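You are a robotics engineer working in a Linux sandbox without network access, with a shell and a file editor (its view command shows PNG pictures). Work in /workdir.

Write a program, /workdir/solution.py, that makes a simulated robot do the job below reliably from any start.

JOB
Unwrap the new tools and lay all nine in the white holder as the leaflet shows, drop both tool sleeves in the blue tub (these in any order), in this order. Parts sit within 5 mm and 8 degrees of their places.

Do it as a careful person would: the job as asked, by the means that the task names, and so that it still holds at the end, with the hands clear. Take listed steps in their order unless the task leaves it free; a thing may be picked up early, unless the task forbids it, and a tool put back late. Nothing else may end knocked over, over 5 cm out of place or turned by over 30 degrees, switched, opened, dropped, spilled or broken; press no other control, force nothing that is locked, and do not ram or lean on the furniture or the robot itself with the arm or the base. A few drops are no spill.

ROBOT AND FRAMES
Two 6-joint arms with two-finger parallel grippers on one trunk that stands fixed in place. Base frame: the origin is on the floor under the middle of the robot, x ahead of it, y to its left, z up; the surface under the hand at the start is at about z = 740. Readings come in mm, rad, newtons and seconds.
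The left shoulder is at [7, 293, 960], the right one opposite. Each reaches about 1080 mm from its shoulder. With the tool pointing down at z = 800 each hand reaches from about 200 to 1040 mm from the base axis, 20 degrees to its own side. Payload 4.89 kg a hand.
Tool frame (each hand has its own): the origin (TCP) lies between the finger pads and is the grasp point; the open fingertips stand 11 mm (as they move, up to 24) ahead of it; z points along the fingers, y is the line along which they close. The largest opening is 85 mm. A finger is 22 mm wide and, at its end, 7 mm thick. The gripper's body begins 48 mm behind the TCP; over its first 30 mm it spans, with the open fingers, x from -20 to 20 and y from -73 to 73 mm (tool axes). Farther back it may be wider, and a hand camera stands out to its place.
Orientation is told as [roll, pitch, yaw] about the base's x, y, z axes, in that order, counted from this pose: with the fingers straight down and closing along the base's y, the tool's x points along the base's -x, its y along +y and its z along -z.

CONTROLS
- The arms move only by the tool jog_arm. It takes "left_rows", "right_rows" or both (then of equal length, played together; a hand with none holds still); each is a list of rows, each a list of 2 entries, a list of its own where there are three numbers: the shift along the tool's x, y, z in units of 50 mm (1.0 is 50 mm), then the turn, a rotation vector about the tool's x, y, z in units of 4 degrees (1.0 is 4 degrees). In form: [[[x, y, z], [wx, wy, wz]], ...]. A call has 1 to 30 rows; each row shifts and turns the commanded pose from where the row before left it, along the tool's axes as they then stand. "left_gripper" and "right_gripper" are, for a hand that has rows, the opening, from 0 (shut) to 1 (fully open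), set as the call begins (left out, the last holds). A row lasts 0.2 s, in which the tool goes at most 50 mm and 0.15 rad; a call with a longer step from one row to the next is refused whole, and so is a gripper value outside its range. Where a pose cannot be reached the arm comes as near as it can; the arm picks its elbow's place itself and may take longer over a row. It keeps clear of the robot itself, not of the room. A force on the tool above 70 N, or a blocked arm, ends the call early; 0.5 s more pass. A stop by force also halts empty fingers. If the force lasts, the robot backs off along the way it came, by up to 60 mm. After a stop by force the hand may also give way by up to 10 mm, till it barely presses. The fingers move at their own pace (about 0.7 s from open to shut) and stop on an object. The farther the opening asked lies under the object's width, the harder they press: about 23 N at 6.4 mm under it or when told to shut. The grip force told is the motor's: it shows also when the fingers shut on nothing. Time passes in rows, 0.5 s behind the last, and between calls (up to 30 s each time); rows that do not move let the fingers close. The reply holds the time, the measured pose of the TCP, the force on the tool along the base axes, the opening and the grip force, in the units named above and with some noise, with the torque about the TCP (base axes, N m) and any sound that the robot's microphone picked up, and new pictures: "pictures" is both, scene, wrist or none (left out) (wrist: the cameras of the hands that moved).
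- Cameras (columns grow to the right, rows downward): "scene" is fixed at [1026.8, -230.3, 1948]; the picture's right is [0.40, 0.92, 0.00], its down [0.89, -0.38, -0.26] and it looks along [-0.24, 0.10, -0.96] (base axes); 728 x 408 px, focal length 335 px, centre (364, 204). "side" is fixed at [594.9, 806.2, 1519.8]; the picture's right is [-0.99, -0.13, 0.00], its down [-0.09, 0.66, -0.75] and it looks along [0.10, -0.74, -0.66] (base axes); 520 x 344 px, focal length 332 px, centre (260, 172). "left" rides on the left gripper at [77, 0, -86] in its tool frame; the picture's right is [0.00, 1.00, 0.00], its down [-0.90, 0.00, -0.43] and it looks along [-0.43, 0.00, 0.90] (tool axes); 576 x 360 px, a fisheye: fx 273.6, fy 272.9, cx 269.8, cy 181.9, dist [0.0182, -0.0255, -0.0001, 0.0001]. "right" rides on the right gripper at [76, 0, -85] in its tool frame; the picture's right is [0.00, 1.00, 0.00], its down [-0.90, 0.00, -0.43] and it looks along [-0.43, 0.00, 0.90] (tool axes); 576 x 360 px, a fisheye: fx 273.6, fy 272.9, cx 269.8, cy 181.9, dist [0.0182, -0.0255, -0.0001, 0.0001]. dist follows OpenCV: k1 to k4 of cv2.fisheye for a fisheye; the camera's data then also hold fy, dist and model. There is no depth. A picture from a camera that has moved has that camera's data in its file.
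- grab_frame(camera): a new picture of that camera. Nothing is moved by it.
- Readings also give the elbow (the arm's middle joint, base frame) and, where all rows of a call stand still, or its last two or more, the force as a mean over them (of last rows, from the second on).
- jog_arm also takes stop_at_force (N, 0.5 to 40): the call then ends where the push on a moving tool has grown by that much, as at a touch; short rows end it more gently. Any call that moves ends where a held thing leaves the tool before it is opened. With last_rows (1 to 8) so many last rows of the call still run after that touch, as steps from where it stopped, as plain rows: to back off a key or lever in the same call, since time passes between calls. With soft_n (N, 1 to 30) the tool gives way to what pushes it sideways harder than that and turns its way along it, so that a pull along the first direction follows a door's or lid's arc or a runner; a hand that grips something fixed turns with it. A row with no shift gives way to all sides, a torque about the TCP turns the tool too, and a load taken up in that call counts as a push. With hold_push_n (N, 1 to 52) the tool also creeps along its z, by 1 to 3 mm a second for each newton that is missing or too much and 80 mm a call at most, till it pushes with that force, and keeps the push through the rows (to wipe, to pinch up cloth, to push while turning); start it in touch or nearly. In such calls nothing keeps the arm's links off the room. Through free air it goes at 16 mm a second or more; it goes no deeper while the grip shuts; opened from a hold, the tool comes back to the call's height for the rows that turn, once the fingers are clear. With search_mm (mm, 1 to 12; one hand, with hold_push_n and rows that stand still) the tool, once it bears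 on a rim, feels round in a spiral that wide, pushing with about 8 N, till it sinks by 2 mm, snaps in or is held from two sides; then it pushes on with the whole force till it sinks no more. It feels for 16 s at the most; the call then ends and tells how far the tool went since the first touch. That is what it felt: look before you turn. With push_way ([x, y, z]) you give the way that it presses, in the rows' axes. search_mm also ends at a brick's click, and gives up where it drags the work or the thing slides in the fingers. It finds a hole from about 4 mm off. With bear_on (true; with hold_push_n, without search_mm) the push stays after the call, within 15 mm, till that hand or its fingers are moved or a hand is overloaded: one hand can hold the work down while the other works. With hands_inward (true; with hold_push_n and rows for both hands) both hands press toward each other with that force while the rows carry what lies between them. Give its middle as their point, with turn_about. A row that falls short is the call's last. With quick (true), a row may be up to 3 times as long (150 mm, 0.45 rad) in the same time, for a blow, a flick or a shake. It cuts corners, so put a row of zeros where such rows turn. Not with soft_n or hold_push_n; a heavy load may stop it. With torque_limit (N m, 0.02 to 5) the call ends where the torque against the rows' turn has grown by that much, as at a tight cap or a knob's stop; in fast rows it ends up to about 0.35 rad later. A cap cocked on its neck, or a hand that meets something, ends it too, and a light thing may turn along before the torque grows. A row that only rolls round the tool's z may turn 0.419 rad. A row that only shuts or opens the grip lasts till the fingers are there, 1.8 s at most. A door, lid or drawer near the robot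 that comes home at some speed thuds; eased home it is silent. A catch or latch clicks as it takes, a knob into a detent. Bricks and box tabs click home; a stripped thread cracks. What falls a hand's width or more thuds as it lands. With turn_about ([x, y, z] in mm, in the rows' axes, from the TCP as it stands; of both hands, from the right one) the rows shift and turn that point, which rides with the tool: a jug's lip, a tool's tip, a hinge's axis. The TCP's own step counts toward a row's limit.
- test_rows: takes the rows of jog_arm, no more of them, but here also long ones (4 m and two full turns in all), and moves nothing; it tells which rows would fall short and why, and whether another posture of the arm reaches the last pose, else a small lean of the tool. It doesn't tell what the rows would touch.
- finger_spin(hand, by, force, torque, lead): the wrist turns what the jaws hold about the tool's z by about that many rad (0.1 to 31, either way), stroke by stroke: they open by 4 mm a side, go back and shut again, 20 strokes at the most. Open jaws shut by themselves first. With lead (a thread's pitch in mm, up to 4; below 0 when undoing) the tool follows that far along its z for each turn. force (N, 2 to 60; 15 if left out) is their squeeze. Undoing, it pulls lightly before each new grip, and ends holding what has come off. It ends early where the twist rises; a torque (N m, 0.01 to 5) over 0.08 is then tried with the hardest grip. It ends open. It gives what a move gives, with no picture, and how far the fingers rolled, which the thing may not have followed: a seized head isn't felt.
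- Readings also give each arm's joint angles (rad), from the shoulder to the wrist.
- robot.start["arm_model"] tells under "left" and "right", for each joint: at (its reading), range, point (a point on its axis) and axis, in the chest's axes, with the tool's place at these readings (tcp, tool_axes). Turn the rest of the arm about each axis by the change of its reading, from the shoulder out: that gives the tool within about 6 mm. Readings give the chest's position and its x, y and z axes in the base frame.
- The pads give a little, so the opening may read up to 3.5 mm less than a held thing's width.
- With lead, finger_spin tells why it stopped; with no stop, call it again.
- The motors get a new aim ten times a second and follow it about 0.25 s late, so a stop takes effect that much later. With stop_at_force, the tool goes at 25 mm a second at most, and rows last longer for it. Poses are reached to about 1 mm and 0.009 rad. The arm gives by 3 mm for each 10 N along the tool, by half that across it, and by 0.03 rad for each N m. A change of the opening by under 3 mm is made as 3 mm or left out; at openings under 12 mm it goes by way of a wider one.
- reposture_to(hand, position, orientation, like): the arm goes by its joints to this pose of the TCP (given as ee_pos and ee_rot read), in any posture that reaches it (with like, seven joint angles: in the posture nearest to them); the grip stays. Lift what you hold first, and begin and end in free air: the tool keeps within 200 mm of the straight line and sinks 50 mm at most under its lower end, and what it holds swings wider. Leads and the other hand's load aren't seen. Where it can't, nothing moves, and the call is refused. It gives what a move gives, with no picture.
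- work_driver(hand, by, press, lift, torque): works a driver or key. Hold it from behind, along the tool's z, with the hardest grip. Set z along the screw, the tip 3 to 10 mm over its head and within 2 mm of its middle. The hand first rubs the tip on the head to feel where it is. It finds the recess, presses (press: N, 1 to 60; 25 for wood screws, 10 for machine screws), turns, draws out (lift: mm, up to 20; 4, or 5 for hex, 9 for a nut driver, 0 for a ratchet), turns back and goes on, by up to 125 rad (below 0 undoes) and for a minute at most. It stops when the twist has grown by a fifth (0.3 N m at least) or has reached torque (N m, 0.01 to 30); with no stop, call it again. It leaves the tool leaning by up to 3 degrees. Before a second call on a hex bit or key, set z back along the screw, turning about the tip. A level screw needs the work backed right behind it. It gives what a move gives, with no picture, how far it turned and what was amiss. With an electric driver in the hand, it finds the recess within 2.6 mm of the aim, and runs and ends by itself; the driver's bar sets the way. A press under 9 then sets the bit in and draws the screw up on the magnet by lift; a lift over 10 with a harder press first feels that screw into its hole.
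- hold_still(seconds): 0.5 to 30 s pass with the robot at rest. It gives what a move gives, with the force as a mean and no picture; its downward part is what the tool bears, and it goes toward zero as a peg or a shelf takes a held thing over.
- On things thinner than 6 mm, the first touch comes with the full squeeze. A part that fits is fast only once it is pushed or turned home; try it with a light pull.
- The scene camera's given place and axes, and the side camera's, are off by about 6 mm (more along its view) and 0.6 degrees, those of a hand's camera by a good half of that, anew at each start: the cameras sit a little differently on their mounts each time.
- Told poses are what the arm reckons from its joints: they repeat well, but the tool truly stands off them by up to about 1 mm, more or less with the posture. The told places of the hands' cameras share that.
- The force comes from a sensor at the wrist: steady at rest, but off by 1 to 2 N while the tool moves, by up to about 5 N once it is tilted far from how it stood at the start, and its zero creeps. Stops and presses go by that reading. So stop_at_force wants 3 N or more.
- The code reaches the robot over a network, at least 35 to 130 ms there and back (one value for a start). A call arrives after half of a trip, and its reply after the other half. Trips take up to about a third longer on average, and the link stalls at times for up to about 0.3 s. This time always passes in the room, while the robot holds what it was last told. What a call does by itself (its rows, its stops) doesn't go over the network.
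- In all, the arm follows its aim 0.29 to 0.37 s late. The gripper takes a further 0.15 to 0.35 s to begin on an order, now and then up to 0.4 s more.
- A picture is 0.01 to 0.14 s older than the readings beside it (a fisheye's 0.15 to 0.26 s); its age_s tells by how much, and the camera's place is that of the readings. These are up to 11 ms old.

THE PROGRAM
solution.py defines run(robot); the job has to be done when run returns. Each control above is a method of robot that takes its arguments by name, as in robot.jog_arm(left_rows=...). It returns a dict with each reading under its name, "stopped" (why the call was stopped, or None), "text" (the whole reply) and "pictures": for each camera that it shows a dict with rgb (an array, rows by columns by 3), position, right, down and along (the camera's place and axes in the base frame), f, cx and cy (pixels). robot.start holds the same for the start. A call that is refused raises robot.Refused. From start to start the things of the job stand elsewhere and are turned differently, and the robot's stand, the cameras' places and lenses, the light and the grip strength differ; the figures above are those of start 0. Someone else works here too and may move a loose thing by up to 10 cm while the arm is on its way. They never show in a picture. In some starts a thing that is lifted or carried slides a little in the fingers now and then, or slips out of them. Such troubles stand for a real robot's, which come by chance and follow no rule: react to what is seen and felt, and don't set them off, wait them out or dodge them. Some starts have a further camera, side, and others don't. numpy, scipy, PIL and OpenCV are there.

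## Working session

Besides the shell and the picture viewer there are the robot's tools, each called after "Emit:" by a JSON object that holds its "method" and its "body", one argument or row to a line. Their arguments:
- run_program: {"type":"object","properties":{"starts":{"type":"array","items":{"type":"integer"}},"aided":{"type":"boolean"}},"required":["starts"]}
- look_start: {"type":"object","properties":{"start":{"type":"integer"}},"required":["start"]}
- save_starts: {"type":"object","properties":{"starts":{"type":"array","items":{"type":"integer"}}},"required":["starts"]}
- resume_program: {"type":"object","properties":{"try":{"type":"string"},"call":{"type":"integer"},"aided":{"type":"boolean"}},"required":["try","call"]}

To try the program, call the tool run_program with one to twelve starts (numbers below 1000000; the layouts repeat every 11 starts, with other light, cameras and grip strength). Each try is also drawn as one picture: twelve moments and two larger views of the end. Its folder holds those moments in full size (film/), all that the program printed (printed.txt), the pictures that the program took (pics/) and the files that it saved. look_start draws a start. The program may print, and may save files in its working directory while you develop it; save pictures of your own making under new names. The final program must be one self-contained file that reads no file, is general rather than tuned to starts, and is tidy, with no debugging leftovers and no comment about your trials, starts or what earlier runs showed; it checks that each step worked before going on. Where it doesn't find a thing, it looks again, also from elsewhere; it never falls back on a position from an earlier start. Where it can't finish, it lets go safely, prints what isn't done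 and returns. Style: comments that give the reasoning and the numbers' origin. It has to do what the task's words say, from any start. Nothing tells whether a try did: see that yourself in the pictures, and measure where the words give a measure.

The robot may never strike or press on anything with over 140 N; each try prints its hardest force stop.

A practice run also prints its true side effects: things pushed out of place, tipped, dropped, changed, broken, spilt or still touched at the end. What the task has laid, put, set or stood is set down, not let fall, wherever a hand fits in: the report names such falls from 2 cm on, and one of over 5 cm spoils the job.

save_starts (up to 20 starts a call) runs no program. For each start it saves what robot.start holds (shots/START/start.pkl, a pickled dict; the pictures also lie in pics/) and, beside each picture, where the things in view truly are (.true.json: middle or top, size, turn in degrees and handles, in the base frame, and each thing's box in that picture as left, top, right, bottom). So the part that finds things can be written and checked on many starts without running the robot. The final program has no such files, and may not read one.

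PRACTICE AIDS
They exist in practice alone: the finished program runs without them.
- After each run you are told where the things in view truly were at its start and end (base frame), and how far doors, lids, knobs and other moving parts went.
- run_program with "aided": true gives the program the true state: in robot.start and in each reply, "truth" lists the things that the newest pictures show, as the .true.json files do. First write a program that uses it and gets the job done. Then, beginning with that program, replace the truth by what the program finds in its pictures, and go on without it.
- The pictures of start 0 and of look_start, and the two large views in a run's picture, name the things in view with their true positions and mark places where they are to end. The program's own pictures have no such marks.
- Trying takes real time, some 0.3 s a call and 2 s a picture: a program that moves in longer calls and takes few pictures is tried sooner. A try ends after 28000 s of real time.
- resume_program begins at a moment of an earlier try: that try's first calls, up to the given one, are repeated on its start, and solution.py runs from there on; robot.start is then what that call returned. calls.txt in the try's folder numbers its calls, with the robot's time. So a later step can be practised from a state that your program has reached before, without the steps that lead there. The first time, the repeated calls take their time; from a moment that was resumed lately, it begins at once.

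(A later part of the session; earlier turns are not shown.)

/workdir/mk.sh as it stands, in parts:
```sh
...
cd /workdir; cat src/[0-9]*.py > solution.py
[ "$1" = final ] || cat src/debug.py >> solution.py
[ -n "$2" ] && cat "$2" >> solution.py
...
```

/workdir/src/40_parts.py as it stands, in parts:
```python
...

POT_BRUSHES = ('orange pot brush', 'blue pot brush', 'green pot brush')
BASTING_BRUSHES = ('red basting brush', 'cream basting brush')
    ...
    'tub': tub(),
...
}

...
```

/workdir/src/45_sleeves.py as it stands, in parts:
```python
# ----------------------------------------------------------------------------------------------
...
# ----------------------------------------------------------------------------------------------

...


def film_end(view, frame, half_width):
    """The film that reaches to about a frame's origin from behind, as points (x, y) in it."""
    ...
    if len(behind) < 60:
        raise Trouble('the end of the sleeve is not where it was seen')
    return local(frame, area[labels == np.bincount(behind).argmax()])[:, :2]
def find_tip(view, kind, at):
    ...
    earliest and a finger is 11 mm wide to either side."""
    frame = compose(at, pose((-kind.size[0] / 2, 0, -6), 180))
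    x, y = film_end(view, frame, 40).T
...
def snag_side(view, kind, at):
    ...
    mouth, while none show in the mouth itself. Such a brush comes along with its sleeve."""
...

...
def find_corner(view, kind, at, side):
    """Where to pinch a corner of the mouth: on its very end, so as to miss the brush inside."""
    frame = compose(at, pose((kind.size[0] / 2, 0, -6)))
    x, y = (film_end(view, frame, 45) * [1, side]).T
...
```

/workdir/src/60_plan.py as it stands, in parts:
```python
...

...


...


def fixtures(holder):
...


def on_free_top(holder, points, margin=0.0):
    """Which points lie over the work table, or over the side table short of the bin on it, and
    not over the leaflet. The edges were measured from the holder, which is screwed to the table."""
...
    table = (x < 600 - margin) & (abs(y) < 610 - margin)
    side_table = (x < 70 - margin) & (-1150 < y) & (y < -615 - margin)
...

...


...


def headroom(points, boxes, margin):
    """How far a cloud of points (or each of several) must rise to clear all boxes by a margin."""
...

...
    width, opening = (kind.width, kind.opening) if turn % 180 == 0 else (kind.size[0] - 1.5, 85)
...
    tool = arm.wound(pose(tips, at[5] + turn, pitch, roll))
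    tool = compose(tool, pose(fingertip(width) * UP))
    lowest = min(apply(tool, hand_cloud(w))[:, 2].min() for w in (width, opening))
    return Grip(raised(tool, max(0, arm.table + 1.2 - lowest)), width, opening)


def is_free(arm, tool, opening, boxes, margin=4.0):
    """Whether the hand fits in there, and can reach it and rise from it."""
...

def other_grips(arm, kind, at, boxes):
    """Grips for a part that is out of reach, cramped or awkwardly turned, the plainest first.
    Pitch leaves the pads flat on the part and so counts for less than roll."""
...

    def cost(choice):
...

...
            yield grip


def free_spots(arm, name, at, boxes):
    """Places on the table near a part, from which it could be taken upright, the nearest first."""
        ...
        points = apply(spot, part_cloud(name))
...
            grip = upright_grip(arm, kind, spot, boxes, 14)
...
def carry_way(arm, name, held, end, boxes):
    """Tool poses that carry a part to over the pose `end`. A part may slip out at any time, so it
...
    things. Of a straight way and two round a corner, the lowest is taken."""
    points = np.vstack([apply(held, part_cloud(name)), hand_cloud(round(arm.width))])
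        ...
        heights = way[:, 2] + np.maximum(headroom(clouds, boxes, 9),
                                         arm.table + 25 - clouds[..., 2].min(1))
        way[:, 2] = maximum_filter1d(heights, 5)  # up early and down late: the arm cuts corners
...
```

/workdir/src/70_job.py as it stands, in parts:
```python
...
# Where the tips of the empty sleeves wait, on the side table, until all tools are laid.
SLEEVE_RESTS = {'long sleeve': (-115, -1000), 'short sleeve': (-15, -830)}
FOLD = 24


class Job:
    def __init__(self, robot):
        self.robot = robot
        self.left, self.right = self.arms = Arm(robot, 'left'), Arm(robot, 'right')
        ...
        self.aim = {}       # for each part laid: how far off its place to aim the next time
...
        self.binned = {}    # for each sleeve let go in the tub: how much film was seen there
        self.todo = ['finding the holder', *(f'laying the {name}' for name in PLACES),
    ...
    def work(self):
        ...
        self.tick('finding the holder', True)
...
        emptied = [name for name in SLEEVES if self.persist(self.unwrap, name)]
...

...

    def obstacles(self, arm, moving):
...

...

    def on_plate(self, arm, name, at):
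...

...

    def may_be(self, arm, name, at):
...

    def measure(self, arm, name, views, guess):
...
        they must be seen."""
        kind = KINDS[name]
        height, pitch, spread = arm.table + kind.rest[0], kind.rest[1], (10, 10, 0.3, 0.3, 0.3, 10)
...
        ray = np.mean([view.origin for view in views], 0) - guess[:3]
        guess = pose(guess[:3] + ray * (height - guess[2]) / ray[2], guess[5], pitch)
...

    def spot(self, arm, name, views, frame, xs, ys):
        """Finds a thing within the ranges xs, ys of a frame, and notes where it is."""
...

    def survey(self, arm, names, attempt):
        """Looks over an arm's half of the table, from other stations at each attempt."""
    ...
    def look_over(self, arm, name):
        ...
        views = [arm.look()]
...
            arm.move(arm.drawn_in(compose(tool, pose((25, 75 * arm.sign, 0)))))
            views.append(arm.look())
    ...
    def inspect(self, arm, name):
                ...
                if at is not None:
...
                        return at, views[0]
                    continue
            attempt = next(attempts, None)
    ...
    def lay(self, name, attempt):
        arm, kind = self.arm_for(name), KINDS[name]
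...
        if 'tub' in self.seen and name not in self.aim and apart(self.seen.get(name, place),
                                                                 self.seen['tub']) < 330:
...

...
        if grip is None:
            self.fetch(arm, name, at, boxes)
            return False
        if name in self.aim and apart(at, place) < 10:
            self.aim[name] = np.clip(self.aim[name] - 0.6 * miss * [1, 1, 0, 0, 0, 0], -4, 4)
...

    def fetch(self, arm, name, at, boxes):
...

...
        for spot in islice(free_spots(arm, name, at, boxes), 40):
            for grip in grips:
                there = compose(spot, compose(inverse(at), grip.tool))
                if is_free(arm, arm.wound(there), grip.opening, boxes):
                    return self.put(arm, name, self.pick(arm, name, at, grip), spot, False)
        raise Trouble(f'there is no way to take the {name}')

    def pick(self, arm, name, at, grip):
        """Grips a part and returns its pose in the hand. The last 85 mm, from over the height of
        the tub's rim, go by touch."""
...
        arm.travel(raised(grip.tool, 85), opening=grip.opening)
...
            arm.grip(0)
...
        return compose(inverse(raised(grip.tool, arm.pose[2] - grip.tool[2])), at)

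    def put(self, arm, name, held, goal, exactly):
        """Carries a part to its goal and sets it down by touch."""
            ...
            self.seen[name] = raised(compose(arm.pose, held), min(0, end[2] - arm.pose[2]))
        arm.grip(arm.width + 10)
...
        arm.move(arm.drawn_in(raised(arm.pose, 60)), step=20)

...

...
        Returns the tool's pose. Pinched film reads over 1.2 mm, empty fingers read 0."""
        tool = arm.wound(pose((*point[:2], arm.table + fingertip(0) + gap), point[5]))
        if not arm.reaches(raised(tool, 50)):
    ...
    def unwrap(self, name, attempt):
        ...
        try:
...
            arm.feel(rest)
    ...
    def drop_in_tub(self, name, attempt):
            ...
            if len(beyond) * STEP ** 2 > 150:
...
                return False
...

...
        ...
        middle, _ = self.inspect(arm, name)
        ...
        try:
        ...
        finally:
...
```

```bash
cd /workdir && python3 - <<'E'
def rep(a,b):
    global s
    assert a in s, a
    s=s.replace(a,b)
def cut(a,b,new=''):
    global s
    i=s.index(a); j=s.index(b,i); s=s[:i]+new+s[j:]

p='src/40_parts.py'; s=open(p).read()
cut("def sleeve(sections):","POT_BRUSHES = ")
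cut("    'long sleeve': sleeve(","}\n","""    'long sleeve': Kind([], (240, 78, 44), (10, 0)),  # these bend, and so have no fixed shape
    'short sleeve': Kind([], (178, 59, 44), (10, 0)),
""")
open(p,'w').write(s)

p='src/45_sleeves.py'; s=open(p).read()
rep("# Details of a sleeve, which bends too much for its outline's fit to tell them","# The sleeves. Their frame lies halfway along them, with x from the closed tip to the mouth.")
rep('''def film_end(''','''def film_patches(views, area, allowed):
    """The pose and length of each patch of film that is a fifth of a flat sleeve or larger."""
    film = ((mosaic(views, 'film', area) > 0.6) & allowed).astype(np.uint8)
    count, labels = cv2.connectedComponents(cv2.morphologyEx(film, cv2.MORPH_OPEN, np.ones((2, 2))))
    for points in (area[labels == label] for label in range(1, count)):
        if len(points) * STEP ** 2 > 1500:
            offsets = points - points.mean(0)
            axis = np.linalg.svd(offsets, full_matrices=False)[2][0]
            along = offsets @ axis
            middle = (along.min() + along.max()) / 2  # the centroid lies nearer to the wide mouth
            yield (pose(points[abs(along - middle) < 8].mean(0), bearing(-middle * axis)),
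                   np.ptp(along))


def film_end(''')
rep("'the end of the sleeve is not where its outline put it'","'the end of the sleeve is not where it was seen'")
rep("pose((-kind.size[0] / 2, 0, -2), 180)","pose((-kind.size[0] / 2, 0, -6), 180)")
rep("mouth = compose(at, pose((kind.size[0] / 2, 0, 0)))","mouth = compose(at, pose((kind.size[0] / 2, 0, -4)))")
rep("pose((kind.size[0] / 2, 0, -2))","pose((kind.size[0] / 2, 0, -6))")
open(p,'w').write(s)

p='src/60_plan.py'; s=open(p).read()
cut("def box(kind, at):","def on_free_top(",'''def bounds(frame, points):
    """The box round points that are given in a level frame."""
    low, high = np.min(points, 0), np.max(points, 0)
    return compose(frame, pose((*(low + high)[:2] / 2, high[2]))), *(high - low)[:2]


def boxes_of(name, at):
    """A tool is one box for its handle and one for its head, all else a single box."""
    kind, frame = KINDS[name], level(at)
    if name not in PLACES:
        return [bounds(frame, np.outer((-0.5, 0.5), kind.size))]
    pieces = [local(frame, apply(at, corners)) for _, corners in kind.shaded or kind.shape]
    groups = ([piece for piece in pieces if (np.ptp(piece[:, 1]) > 25) == wide] for wide in (0, 1))
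    return [bounds(frame, np.vstack(group)) for group in groups if group]


def fixtures(holder):
    """What stands fixed at the holder, by ranges of x and y and a height."""
    zones = [((-136, 136), (-279, 279), 0),  # plate
             ((-136, 136), (-277, -215), WALL_HEIGHT), ((18, 113), (-80, 272), WALL_HEIGHT),
             ((-65, -52), (15, 241), 22), ((-67, -61), (-71, -36), 42),  # handles' cradles
             ((-36, -23), (-196, -105), 15), ((54, 67), (-208, -93), 15),  # basting brushes'
             ((-55, -50), (-192, -109), 17), ((104, 109), (-192, -109), 17),  # and their stops
             ((250, 450), (55, 485), 25), ((282, 482), (55, 485), 260)]  # leaflet, leaning back
    return [bounds(holder, block(xs, ys, [height])) for xs, ys, height in zones]


''')
rep("    x, y, _ = local(holder, points).T\n","    x, y, _ = np.moveaxis(local(holder, points), -1, 0)\n")
rep('''def headroom(''','''def over_plate(holder, points, margin=0.0):
    return (abs(local(holder, points)[..., :2]) < np.add(PLATE, margin)).all(-1)


def over_boxes(points, boxes, margin):
    return headroom(points[..., None, :] * [1, 1, 0], boxes, margin) > 0


def headroom(''')
cut("def grip_at(","def is_free(",'''def grip_at(arm, kind, at, turn=0, pitch=0, roll=0, along=0, rise=0):
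    """A grip with the hand turned from the part's direction, leant, and shifted along it and up.
    At a turn of 90 degrees it spans the part's length. The fingertips stay 1.2 mm off the table."""
    width, opening = (kind.width, kind.opening) if turn % 180 == 0 else (kind.size[0] - 1.5, 85)
    tips = apply(at, (kind.grip[0] + along, 0, 0)) + (kind.grip[1] + rise) * UP
    tool = arm.wound(pose(tips, at[5] + turn, pitch, roll))
    tool = compose(tool, pose(fingertip(width) * UP))
    lowest = min(apply(tool, hand_cloud(w))[:, 2].min() for w in (width, opening))
    return Grip(raised(tool, max(0, arm.table + 1.2 - lowest)), width, opening)


''')
cut("def other_grips(","def free_spots(",'''def other_grips(arm, kind, at, boxes):
    """Grips for a part that is out of reach, cramped or awkwardly turned, the plainest first.
    Pitch leaves the pads flat on the part and so counts for less than roll."""
    turns, shifts = ((0, 180, 90, 270), (0,)) if kind.size[0] < 80 else ((0, 180), (0, -20, -40))

    def cost(choice):
        turn, pitch, roll, along, rise = choice
        return (abs(pitch) + 3 * abs(roll) + turn % 180 / 4 + abs(wrap(at[5] + turn)) / 20
                - along / 2 + 3 * rise)

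    boxes = [(top, *size) for top, *size in boxes if apart(top, at) < 300 + max(size) / 2]
    choices = product(turns, range(-64, 65, 8), range(-15, 16, 5), shifts, (0, 5))
    for choice in sorted(choices, key=cost):
        grip = grip_at(arm, kind, at, *choice)
        if is_free(arm, grip.tool, grip.opening, boxes, 3):
            yield grip


''')
rep("is kept low: 42 mm over the table, which clears all that lies loose there, and higher only\n    over higher things.","is kept low: 25 mm over the table, and higher only over higher\n    things.")
rep("arm.table + 42 - clouds","arm.table + 25 - clouds")
rep("        if on_free_top(arm.holder, points, 25).all() and headroom(points, boxes, 18) <= 0:","        if on_free_top(arm.holder, points, 25).all() and not over_boxes(points, boxes, 18).any():")
open(p,'w').write(s)

p='src/70_job.py'; s=open(p).read()
rep("{'long sleeve': (-105, -990), 'short sleeve': (0, -800)}","{'long sleeve': (-115, -1000), 'short sleeve': (-15, -830)}")
rep("        self.binned = {} ","        self.astray = set()  # parts that slipped or were missed, and may lie propped on something\n        self.binned = {} ")
rep("self.survey(self.right, [*SLEEVES, 'tub', *list(PLACES)[3:]], 0)","self.survey(self.right, ['tub', *list(PLACES)[3:], *SLEEVES], 0)")
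cut("    def obstacles(","    def survey(",'''    def loose_boxes(self, but):
        return [box for name, at in self.seen.items() if name != but for box in boxes_of(name, at)]

    def obstacles(self, arm, moving):
        return fixtures(arm.holder) + self.loose_boxes(moving)

    def place(self, arm, name):
        return compose(arm.holder, pose(PLACES[name]))

    def on_plate(self, arm, name, at):
        return name in PLACES and over_plate(arm.holder, apply(at, part_cloud(name))).any()

    def lies_flat(self, arm, name, at):
        return name not in self.astray and not self.on_plate(arm, name, at)

    def may_be(self, arm, name, at):
        """Whether what shows at a pose can be that thing: it is not a twin already known there,
        nor the leaflet's print, nor the holder's fittings before the thing was taken to them."""
        twins = VEGETABLE_BRUSHES if name in VEGETABLE_BRUSHES else ()
        return (all(apart(self.seen[twin], at) > 30 for twin in twins
                    if twin != name and twin in self.seen)
                and on_free_top(arm.holder, at[:3], -15)
                and (name in self.aim or not over_plate(arm.holder, at[:3])))

    def measure(self, arm, name, views, guess):
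        """On the table a thing's height and tilt are known, in its place nearly so; anywhere else
        they must be seen."""
        kind = KINDS[name]
        height, pitch, spread = arm.table + kind.rest[0], kind.rest[1], (10, 10, 0.3, 0.3, 0.3, 10)
        if name in PLACES and apart(guess, self.place(arm, name)) < 15:
            height, pitch, spread = self.place(arm, name)[2], 0, (10, 10, 5, 1.5, 2, 10)
        elif not self.lies_flat(arm, name, guess):
            height, spread = height + 10, (10, 10, 12, 12, 10, 10)
        ray = np.mean([view.origin for view in views], 0) - guess[:3]
        guess = pose(guess[:3] + ray * (height - guess[2]) / ray[2], guess[5], pitch)
        return fit(views, kind.shape, guess, spread, 8 if name in PLACES else 28)

    def spot(self, arm, name, views, frame, xs, ys):
        """Finds a thing within the ranges xs, ys of a frame, and notes where it is."""
        height = arm.table + KINDS[name].rest[0] + 10 * (not self.lies_flat(arm, name, frame))
        area = grid(pose((*frame[:2], height), arm.holder[5]), xs, ys, STEP)
        at = (self.spot_sleeve if name in SLEEVES else self.spot_rigid)(arm, name, views, area)
        if at is not None:
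            self.seen[name] = at
        return at

    def spot_rigid(self, arm, name, views, area):
        last = self.seen.get(name)
        guesses = [at for _, at in search(views, KINDS[name], area) if self.may_be(arm, name, at)]
        best, best_merit = None, 0.5  # of a real thing's outline, 60 to 100 % agree
        for rank, guess in enumerate(guesses[:3] + ([] if last is None else [last])):
            at, share = self.measure(arm, name, views, guess)
            # Of twins, the one nearest to the last place is meant. The last place itself serves
            # only where the search sees nothing, since a handle's sides fit anywhere along it.
            merit = share - 0.03 * rank - (0 if last is None else apart(at, last) / 1500)
            if merit > best_merit:
                best, best_merit = at, merit
        return best

    def spot_sleeve(self, arm, name, views, area):
        """Of the patches of film on the bare table: the nearest to where the sleeve last was, or
        else the likest in length."""
        allowed = on_free_top(arm.holder, area, -10) & ~over_plate(arm.holder, area, 12)
        if 'tub' in self.seen:
            allowed &= ~over_boxes(area, boxes_of('tub', self.seen['tub']), 10)
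        others, last = self.loose_boxes(name), self.seen.get(name)
        patches = [(abs(length - KINDS[name].size[0]) if last is None else apart(at, last), at)
                   for at, length in film_patches(views, area, allowed)
                   if not over_boxes(at[:3], others, -5)]
        return min(patches, key=lambda patch: patch[0], default=(0, None))[1]

''')
rep("        if name in PLACES and self.on_plate(arm, name, at):\n            arm.move(arm.drawn_in(compose(tool","        if not self.lies_flat(arm, name, at):\n            arm.move(arm.drawn_in(compose(tool")
rep('''                    if apart(at, last) < 25 and abs(wrap(at[5] - last[5], KINDS[name].period)) < 30:
                        return at, views[0]
''','''                    if (apart(at, last) < 25 and abs(wrap(at[5] - last[5], 180)) < 30
                            and (len(views) > 1 or self.lies_flat(arm, name, at))):
                        return at, views[0]
''')
rep("        place = compose(arm.holder, pose(PLACES[name]))\n","        place = self.place(arm, name)\n")
cut("        boxes = self.obstacles(arm, name)\n","        if name in self.aim and apart",'''        # A part close to its place is simply set right. One that lies anyhow is first moved to
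        # the bare table, where it settles flat.
        boxes, grip = self.obstacles(arm, name), None
        at[3] = 0  # the pads square it up
        if apart(at, place) < 15 and abs(miss[5]) < 15:
            grip = upright_grip(arm, kind, at, [])
        elif self.lies_flat(arm, name, at):
            grip = upright_grip(arm, kind, at, boxes)
        if grip is None:
            self.fetch(arm, name, at, boxes)
            return False
''')
cut("    def fetch(","    def put(",'''    def fetch(self, arm, name, at, boxes):
        """Moves a part that cannot be taken upright to a place where it can. A grip that has
        failed is not tried again, unless no other is left."""
        def is_new(grip):
            return all(np.linalg.norm(grip.tool - tool) > 12 for tool in self.missed)

        grips = list(islice(other_grips(arm, KINDS[name], at, boxes), 60))
        grips = (list(filter(is_new, grips)) or grips)[:12]
        for spot in islice(free_spots(arm, name, at, boxes), 40):
            for grip in grips:
                there = compose(spot, compose(inverse(at), grip.tool))
                if is_free(arm, arm.wound(there), grip.opening, boxes):
                    return self.put(arm, name, self.pick(arm, name, at, grip), spot, False)
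        raise Trouble(f'there is no way to take the {name}')

    def pick(self, arm, name, at, grip):
        """Grips a part and returns its pose in the hand. The last 85 mm, from over the height of
        the tub's rim, go by touch."""
        self.astray.add(name)
        arm.travel(raised(grip.tool, 85), opening=grip.opening)
        if arm.feel(raised(grip.tool, 45), grip.tool, force=5) < 6:
            arm.grip(0)
        if abs(arm.width - grip.width) > 6:
            self.missed.append(grip.tool)
            raise Trouble(f'the fingers did not get hold of the {name}')
        return compose(inverse(raised(grip.tool, arm.pose[2] - grip.tool[2])), at)

''')
rep("        self.binned = {} ","        self.missed = []    # tool poses at which a grip failed\n        self.binned = {} ")
rep('''        arm.grip(arm.width + 10)
''','''        arm.grip(arm.width + 10)
        self.astray.discard(name)
''')
cut("        middle, _ = self.inspect(arm, name)","def run(robot):",'''        # Film keeps its creases. Gathered whole, it would stand as a fin as high as the tub's rim,
        # so just a small fold is pinched up, in the middle, where both ends are near the hand.
        middle, _ = self.inspect(arm, name)
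        tool = self.pinch(arm, arm.wound(middle, 180), FOLD, 1.5)
        # The way passes beside the holder, lest a slip put white on white.
        yaw = arm.wound(at, 180)[5]
        way = [arm.drawn_in(raised(tool, 150))]
        way += [arm.drawn_in(pose(apply(arm.holder, (x, y, 190)), turn))
                for x, y, turn in ((-20, -480, tool[5]), (210, -420, yaw))]
        try:
            arm.move(*way, arm.aimed(pose(raised(at, 150)[:3], yaw), 30), step=20)
        finally:
            self.seen[name] = pose((*arm.pose[:2], middle[2]), arm.pose[5])
        self.spot(arm, 'tub', [arm.look()], at, (-250, 250), (-250, 250))
        if arm.width < 0.7:
            raise Trouble(f'the {name} slipped out')

        aside = 15 if name == 'long sleeve' else -15  # side by side, they lie lower
        tool = self.over_tub(arm, apply(arm.wound(self.seen['tub'], 180), (0, aside, 5)), 30, 8)
        arm.move(arm.drawn_in(raised(tool, 70)), step=20)
        arm.feel(raised(tool, 35), tool, force=6)
        arm.grip(30)
        self.binned[name] = before
        del self.seen[name]
        arm.move(arm.drawn_in(raised(tool, 100)), step=25)
        return False

    def over_tub(self, arm, point, opening, margin):
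        """A pose with the fingertips at a point, or as far over it as the tub's rim asks."""
        at, (length, width, height) = self.seen['tub'], KINDS['tub'].size
        walls = [(compose(at, pose((x, y, height / 2))), 6 if x else length, 6 if y else width)
                 for x, y in ((length / 2, 0), (-length / 2, 0), (0, width / 2), (0, -width / 2))]
        tool = arm.aimed(pose(point, arm.wound(at, 180)[5]), fingertip(0))
        return raised(tool, max(0, headroom(apply(tool, hand_cloud(opening)), walls, margin)))

    def sweep_in(self, arm, overhang):
        """Pushes film that lies on the rim into the tub, with shut fingers just over the rim."""
        at, size = self.seen['tub'], np.array(KINDS['tub'].size)
        outside = np.r_[local(at, overhang.mean(0))[:2], size[2] / 2 + 4]
        inward = np.r_[np.clip(outside[:2], 50 - size[:2] / 2, size[:2] / 2 - 50), outside[2]] - outside
        start = outside - 30 * inward / np.linalg.norm(inward)
        way = [self.over_tub(arm, apply(at, point), 0, 4)
               for point in np.linspace(start, outside + inward, 6)]
        arm.travel(raised(way[0], 50), opening=0)
        arm.feel(*way)
        arm.move(arm.drawn_in(raised(arm.pose, 70)), step=20)


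''')
rep("self.tuck_in(arm, within, beyond)","self.sweep_in(arm, beyond)")
rep('''    def pinch(self, arm, point, opening):
        """Closes the fingers on film lying on the table; their tips sweep 0.6 mm over it.''','''    def pinch(self, arm, point, opening, gap=0.6):
        """Closes the fingers on film lying on the table; their tips sweep `gap` mm over it.''')
rep("arm.table + fingertip(0) + 0.6)","arm.table + fingertip(0) + gap)")
rep("arm.move(raised(rest, 35), step=30)","arm.move(raised(rest, 35), step=20)")
rep("\n\nclass Job:","FOLD = 24\n\n\nclass Job:")
open(p,'w').write(s)

p='src/debug.py'; s=open(p).read()
rep("let_go_in_tub tuck_in","sweep_in")
rep("            if 'sound' in","            for h in ('left', 'right'):\n                F = rep.get(h + '_ft_force')\n                if F is not None and np.linalg.norm(F) > 10: _log('FORCE', h, F, rep[h + '_ee_pos'])\n            if 'sound' in")
rep("        elif name == 'film_at_tub': _log('film', len(r[0]), len(r[1]))","        elif name == 'film_at_tub': _log('film', len(r[0]), len(r[1]), [t['centre'] for t in _S['truth'] if 'sleeve' in t['name']])")
open(p,'w').write(s)
E
./mk.sh; cat > tmp/t_blob.py <<'E'
exec(open('/workdir/tmp/ev.py').read().split("if __name__")[0])
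import time
for run in [r_.split('/')[-1] for p in sys.argv[1].split(',') for r_ in sorted(glob.glob(f'/workdir/runs/{p}_start*'))]:
    D=load(run); S=[d for d in D if d['stack']==['survey']][:5]; vs=[view(d) for d in S]; arm=A(S[0]); J.seen={}; J.aim={}; J.astray=set()
    out=[]
    for name in ['tub',*list(PLACES)[3:],*SLEEVES]:
        at=J.spot(arm,name,vs,arm.holder,*HALVES['right']); T=[t for d in S for t in truths(d,name)]
        out.append(name[:2]+('-' if at is None else str(round(min([apart(t,at) for t in T]+[999])))+(f'/{at[5]:.0f}' if name in SLEEVES else '')))
    out.append('|')
    for d in D:
        if d['stack'][-1:]==['inspect'] and d['subject'] in SLEEVES and d['subject'] in d['seen'] and apart(d['tool'],d['seen'][d['subject']])<60:
            name=d['subject']; J.seen=dict(d['seen']); at=J.spot(arm,name,[view(d)],J.seen[name],(-240,240),(-240,240))
            out.append(name[:1]+('-' if at is None else str(round(min([apart(t,at) for t in truths(d,name)]+[999])))+f'/{at[5]:.0f}'))
    print(run[4:],' '.join(out))
E
python3 tmp/t_blob.py 014
```

```text
1549 solution.py
start22 tu2 la- re1 cr- ve2 ve1 ve0 lo11/92 sh5/91 | l12/90 s4/90 l20/95 s24/105
start23 tu3 la- re1 cr- ve1 ve1 ve1 lo11/92 sh4/91 | l11/90 s5/90 l23/82 l26/81 l25/81 s12/85
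start24 tu1 la- re1 cr- ve1 ve0 ve0 lo10/92 sh5/91 | l12/90 s6/90 l15/95 s15/104
start25 tu3 la- re0 cr1 ve1 ve1 ve1 lo10/92 sh5/91 | l13/90 l20/97 s4/90 s13/58
start26 tu3 la- re1 cr- ve0 ve1 ve0 lo9/93 sh6/90 | l12/90 s4/90 l23/94 s14/90
start27 tu3 la- re0 cr1 ve0 ve1 ve0 lo11/91 sh6/90 | l11/90 l19/85 s4/90
start28 tu1 la- re1 cr- ve1 ve0 ve1 lo11/91 sh6/91 | l11/90 s5/90 l19/92 s17/101 s22/100
start29 tu2 la- re2 cr- ve1 ve1 ve1 lo9/93 sh5/90 | l11/90 s5/89 l22/87 s19/61
start30 tu0 la- re1 cr1 ve1 ve0 ve1 lo10/92 sh5/90 | l11/90 l24/78 s6/90
start31 tu1 la- re1 cr- ve1 ve2 ve0 lo11/92 sh6/90 | l13/90 s5/89 s1/89 l21/91 s21/80 s232/5 s232/5 s232/6
start32 tu0 la- re1 cr1 ve0 ve1 ve1 lo10/92 sh4/90 | l12/90 l16/98 s5/89
```

```bash
cd /workdir && ls && wc -l src/*.py && cat mk.sh
```

```text
dev
mk.sh
pics
runs
shots
solution.py
src
start0
tmp
  115 src/10_core.py
  115 src/20_view.py
  125 src/30_holder.py
  243 src/40_parts.py
   77 src/45_sleeves.py
  137 src/50_arm.py
  159 src/60_plan.py
  494 src/70_job.py
   84 src/debug.py
 1549 total
#!/bin/bash
cd /workdir; cat src/[0-9]*.py > solution.py
[ "$1" = final ] || cat src/debug.py >> solution.py
[ -n "$2" ] && cat "$2" >> solution.py
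python3 -m py_compile solution.py && python3 -m pyflakes solution.py 2>/dev/null; rm -rf __pycache__; wc -l solution.py
```

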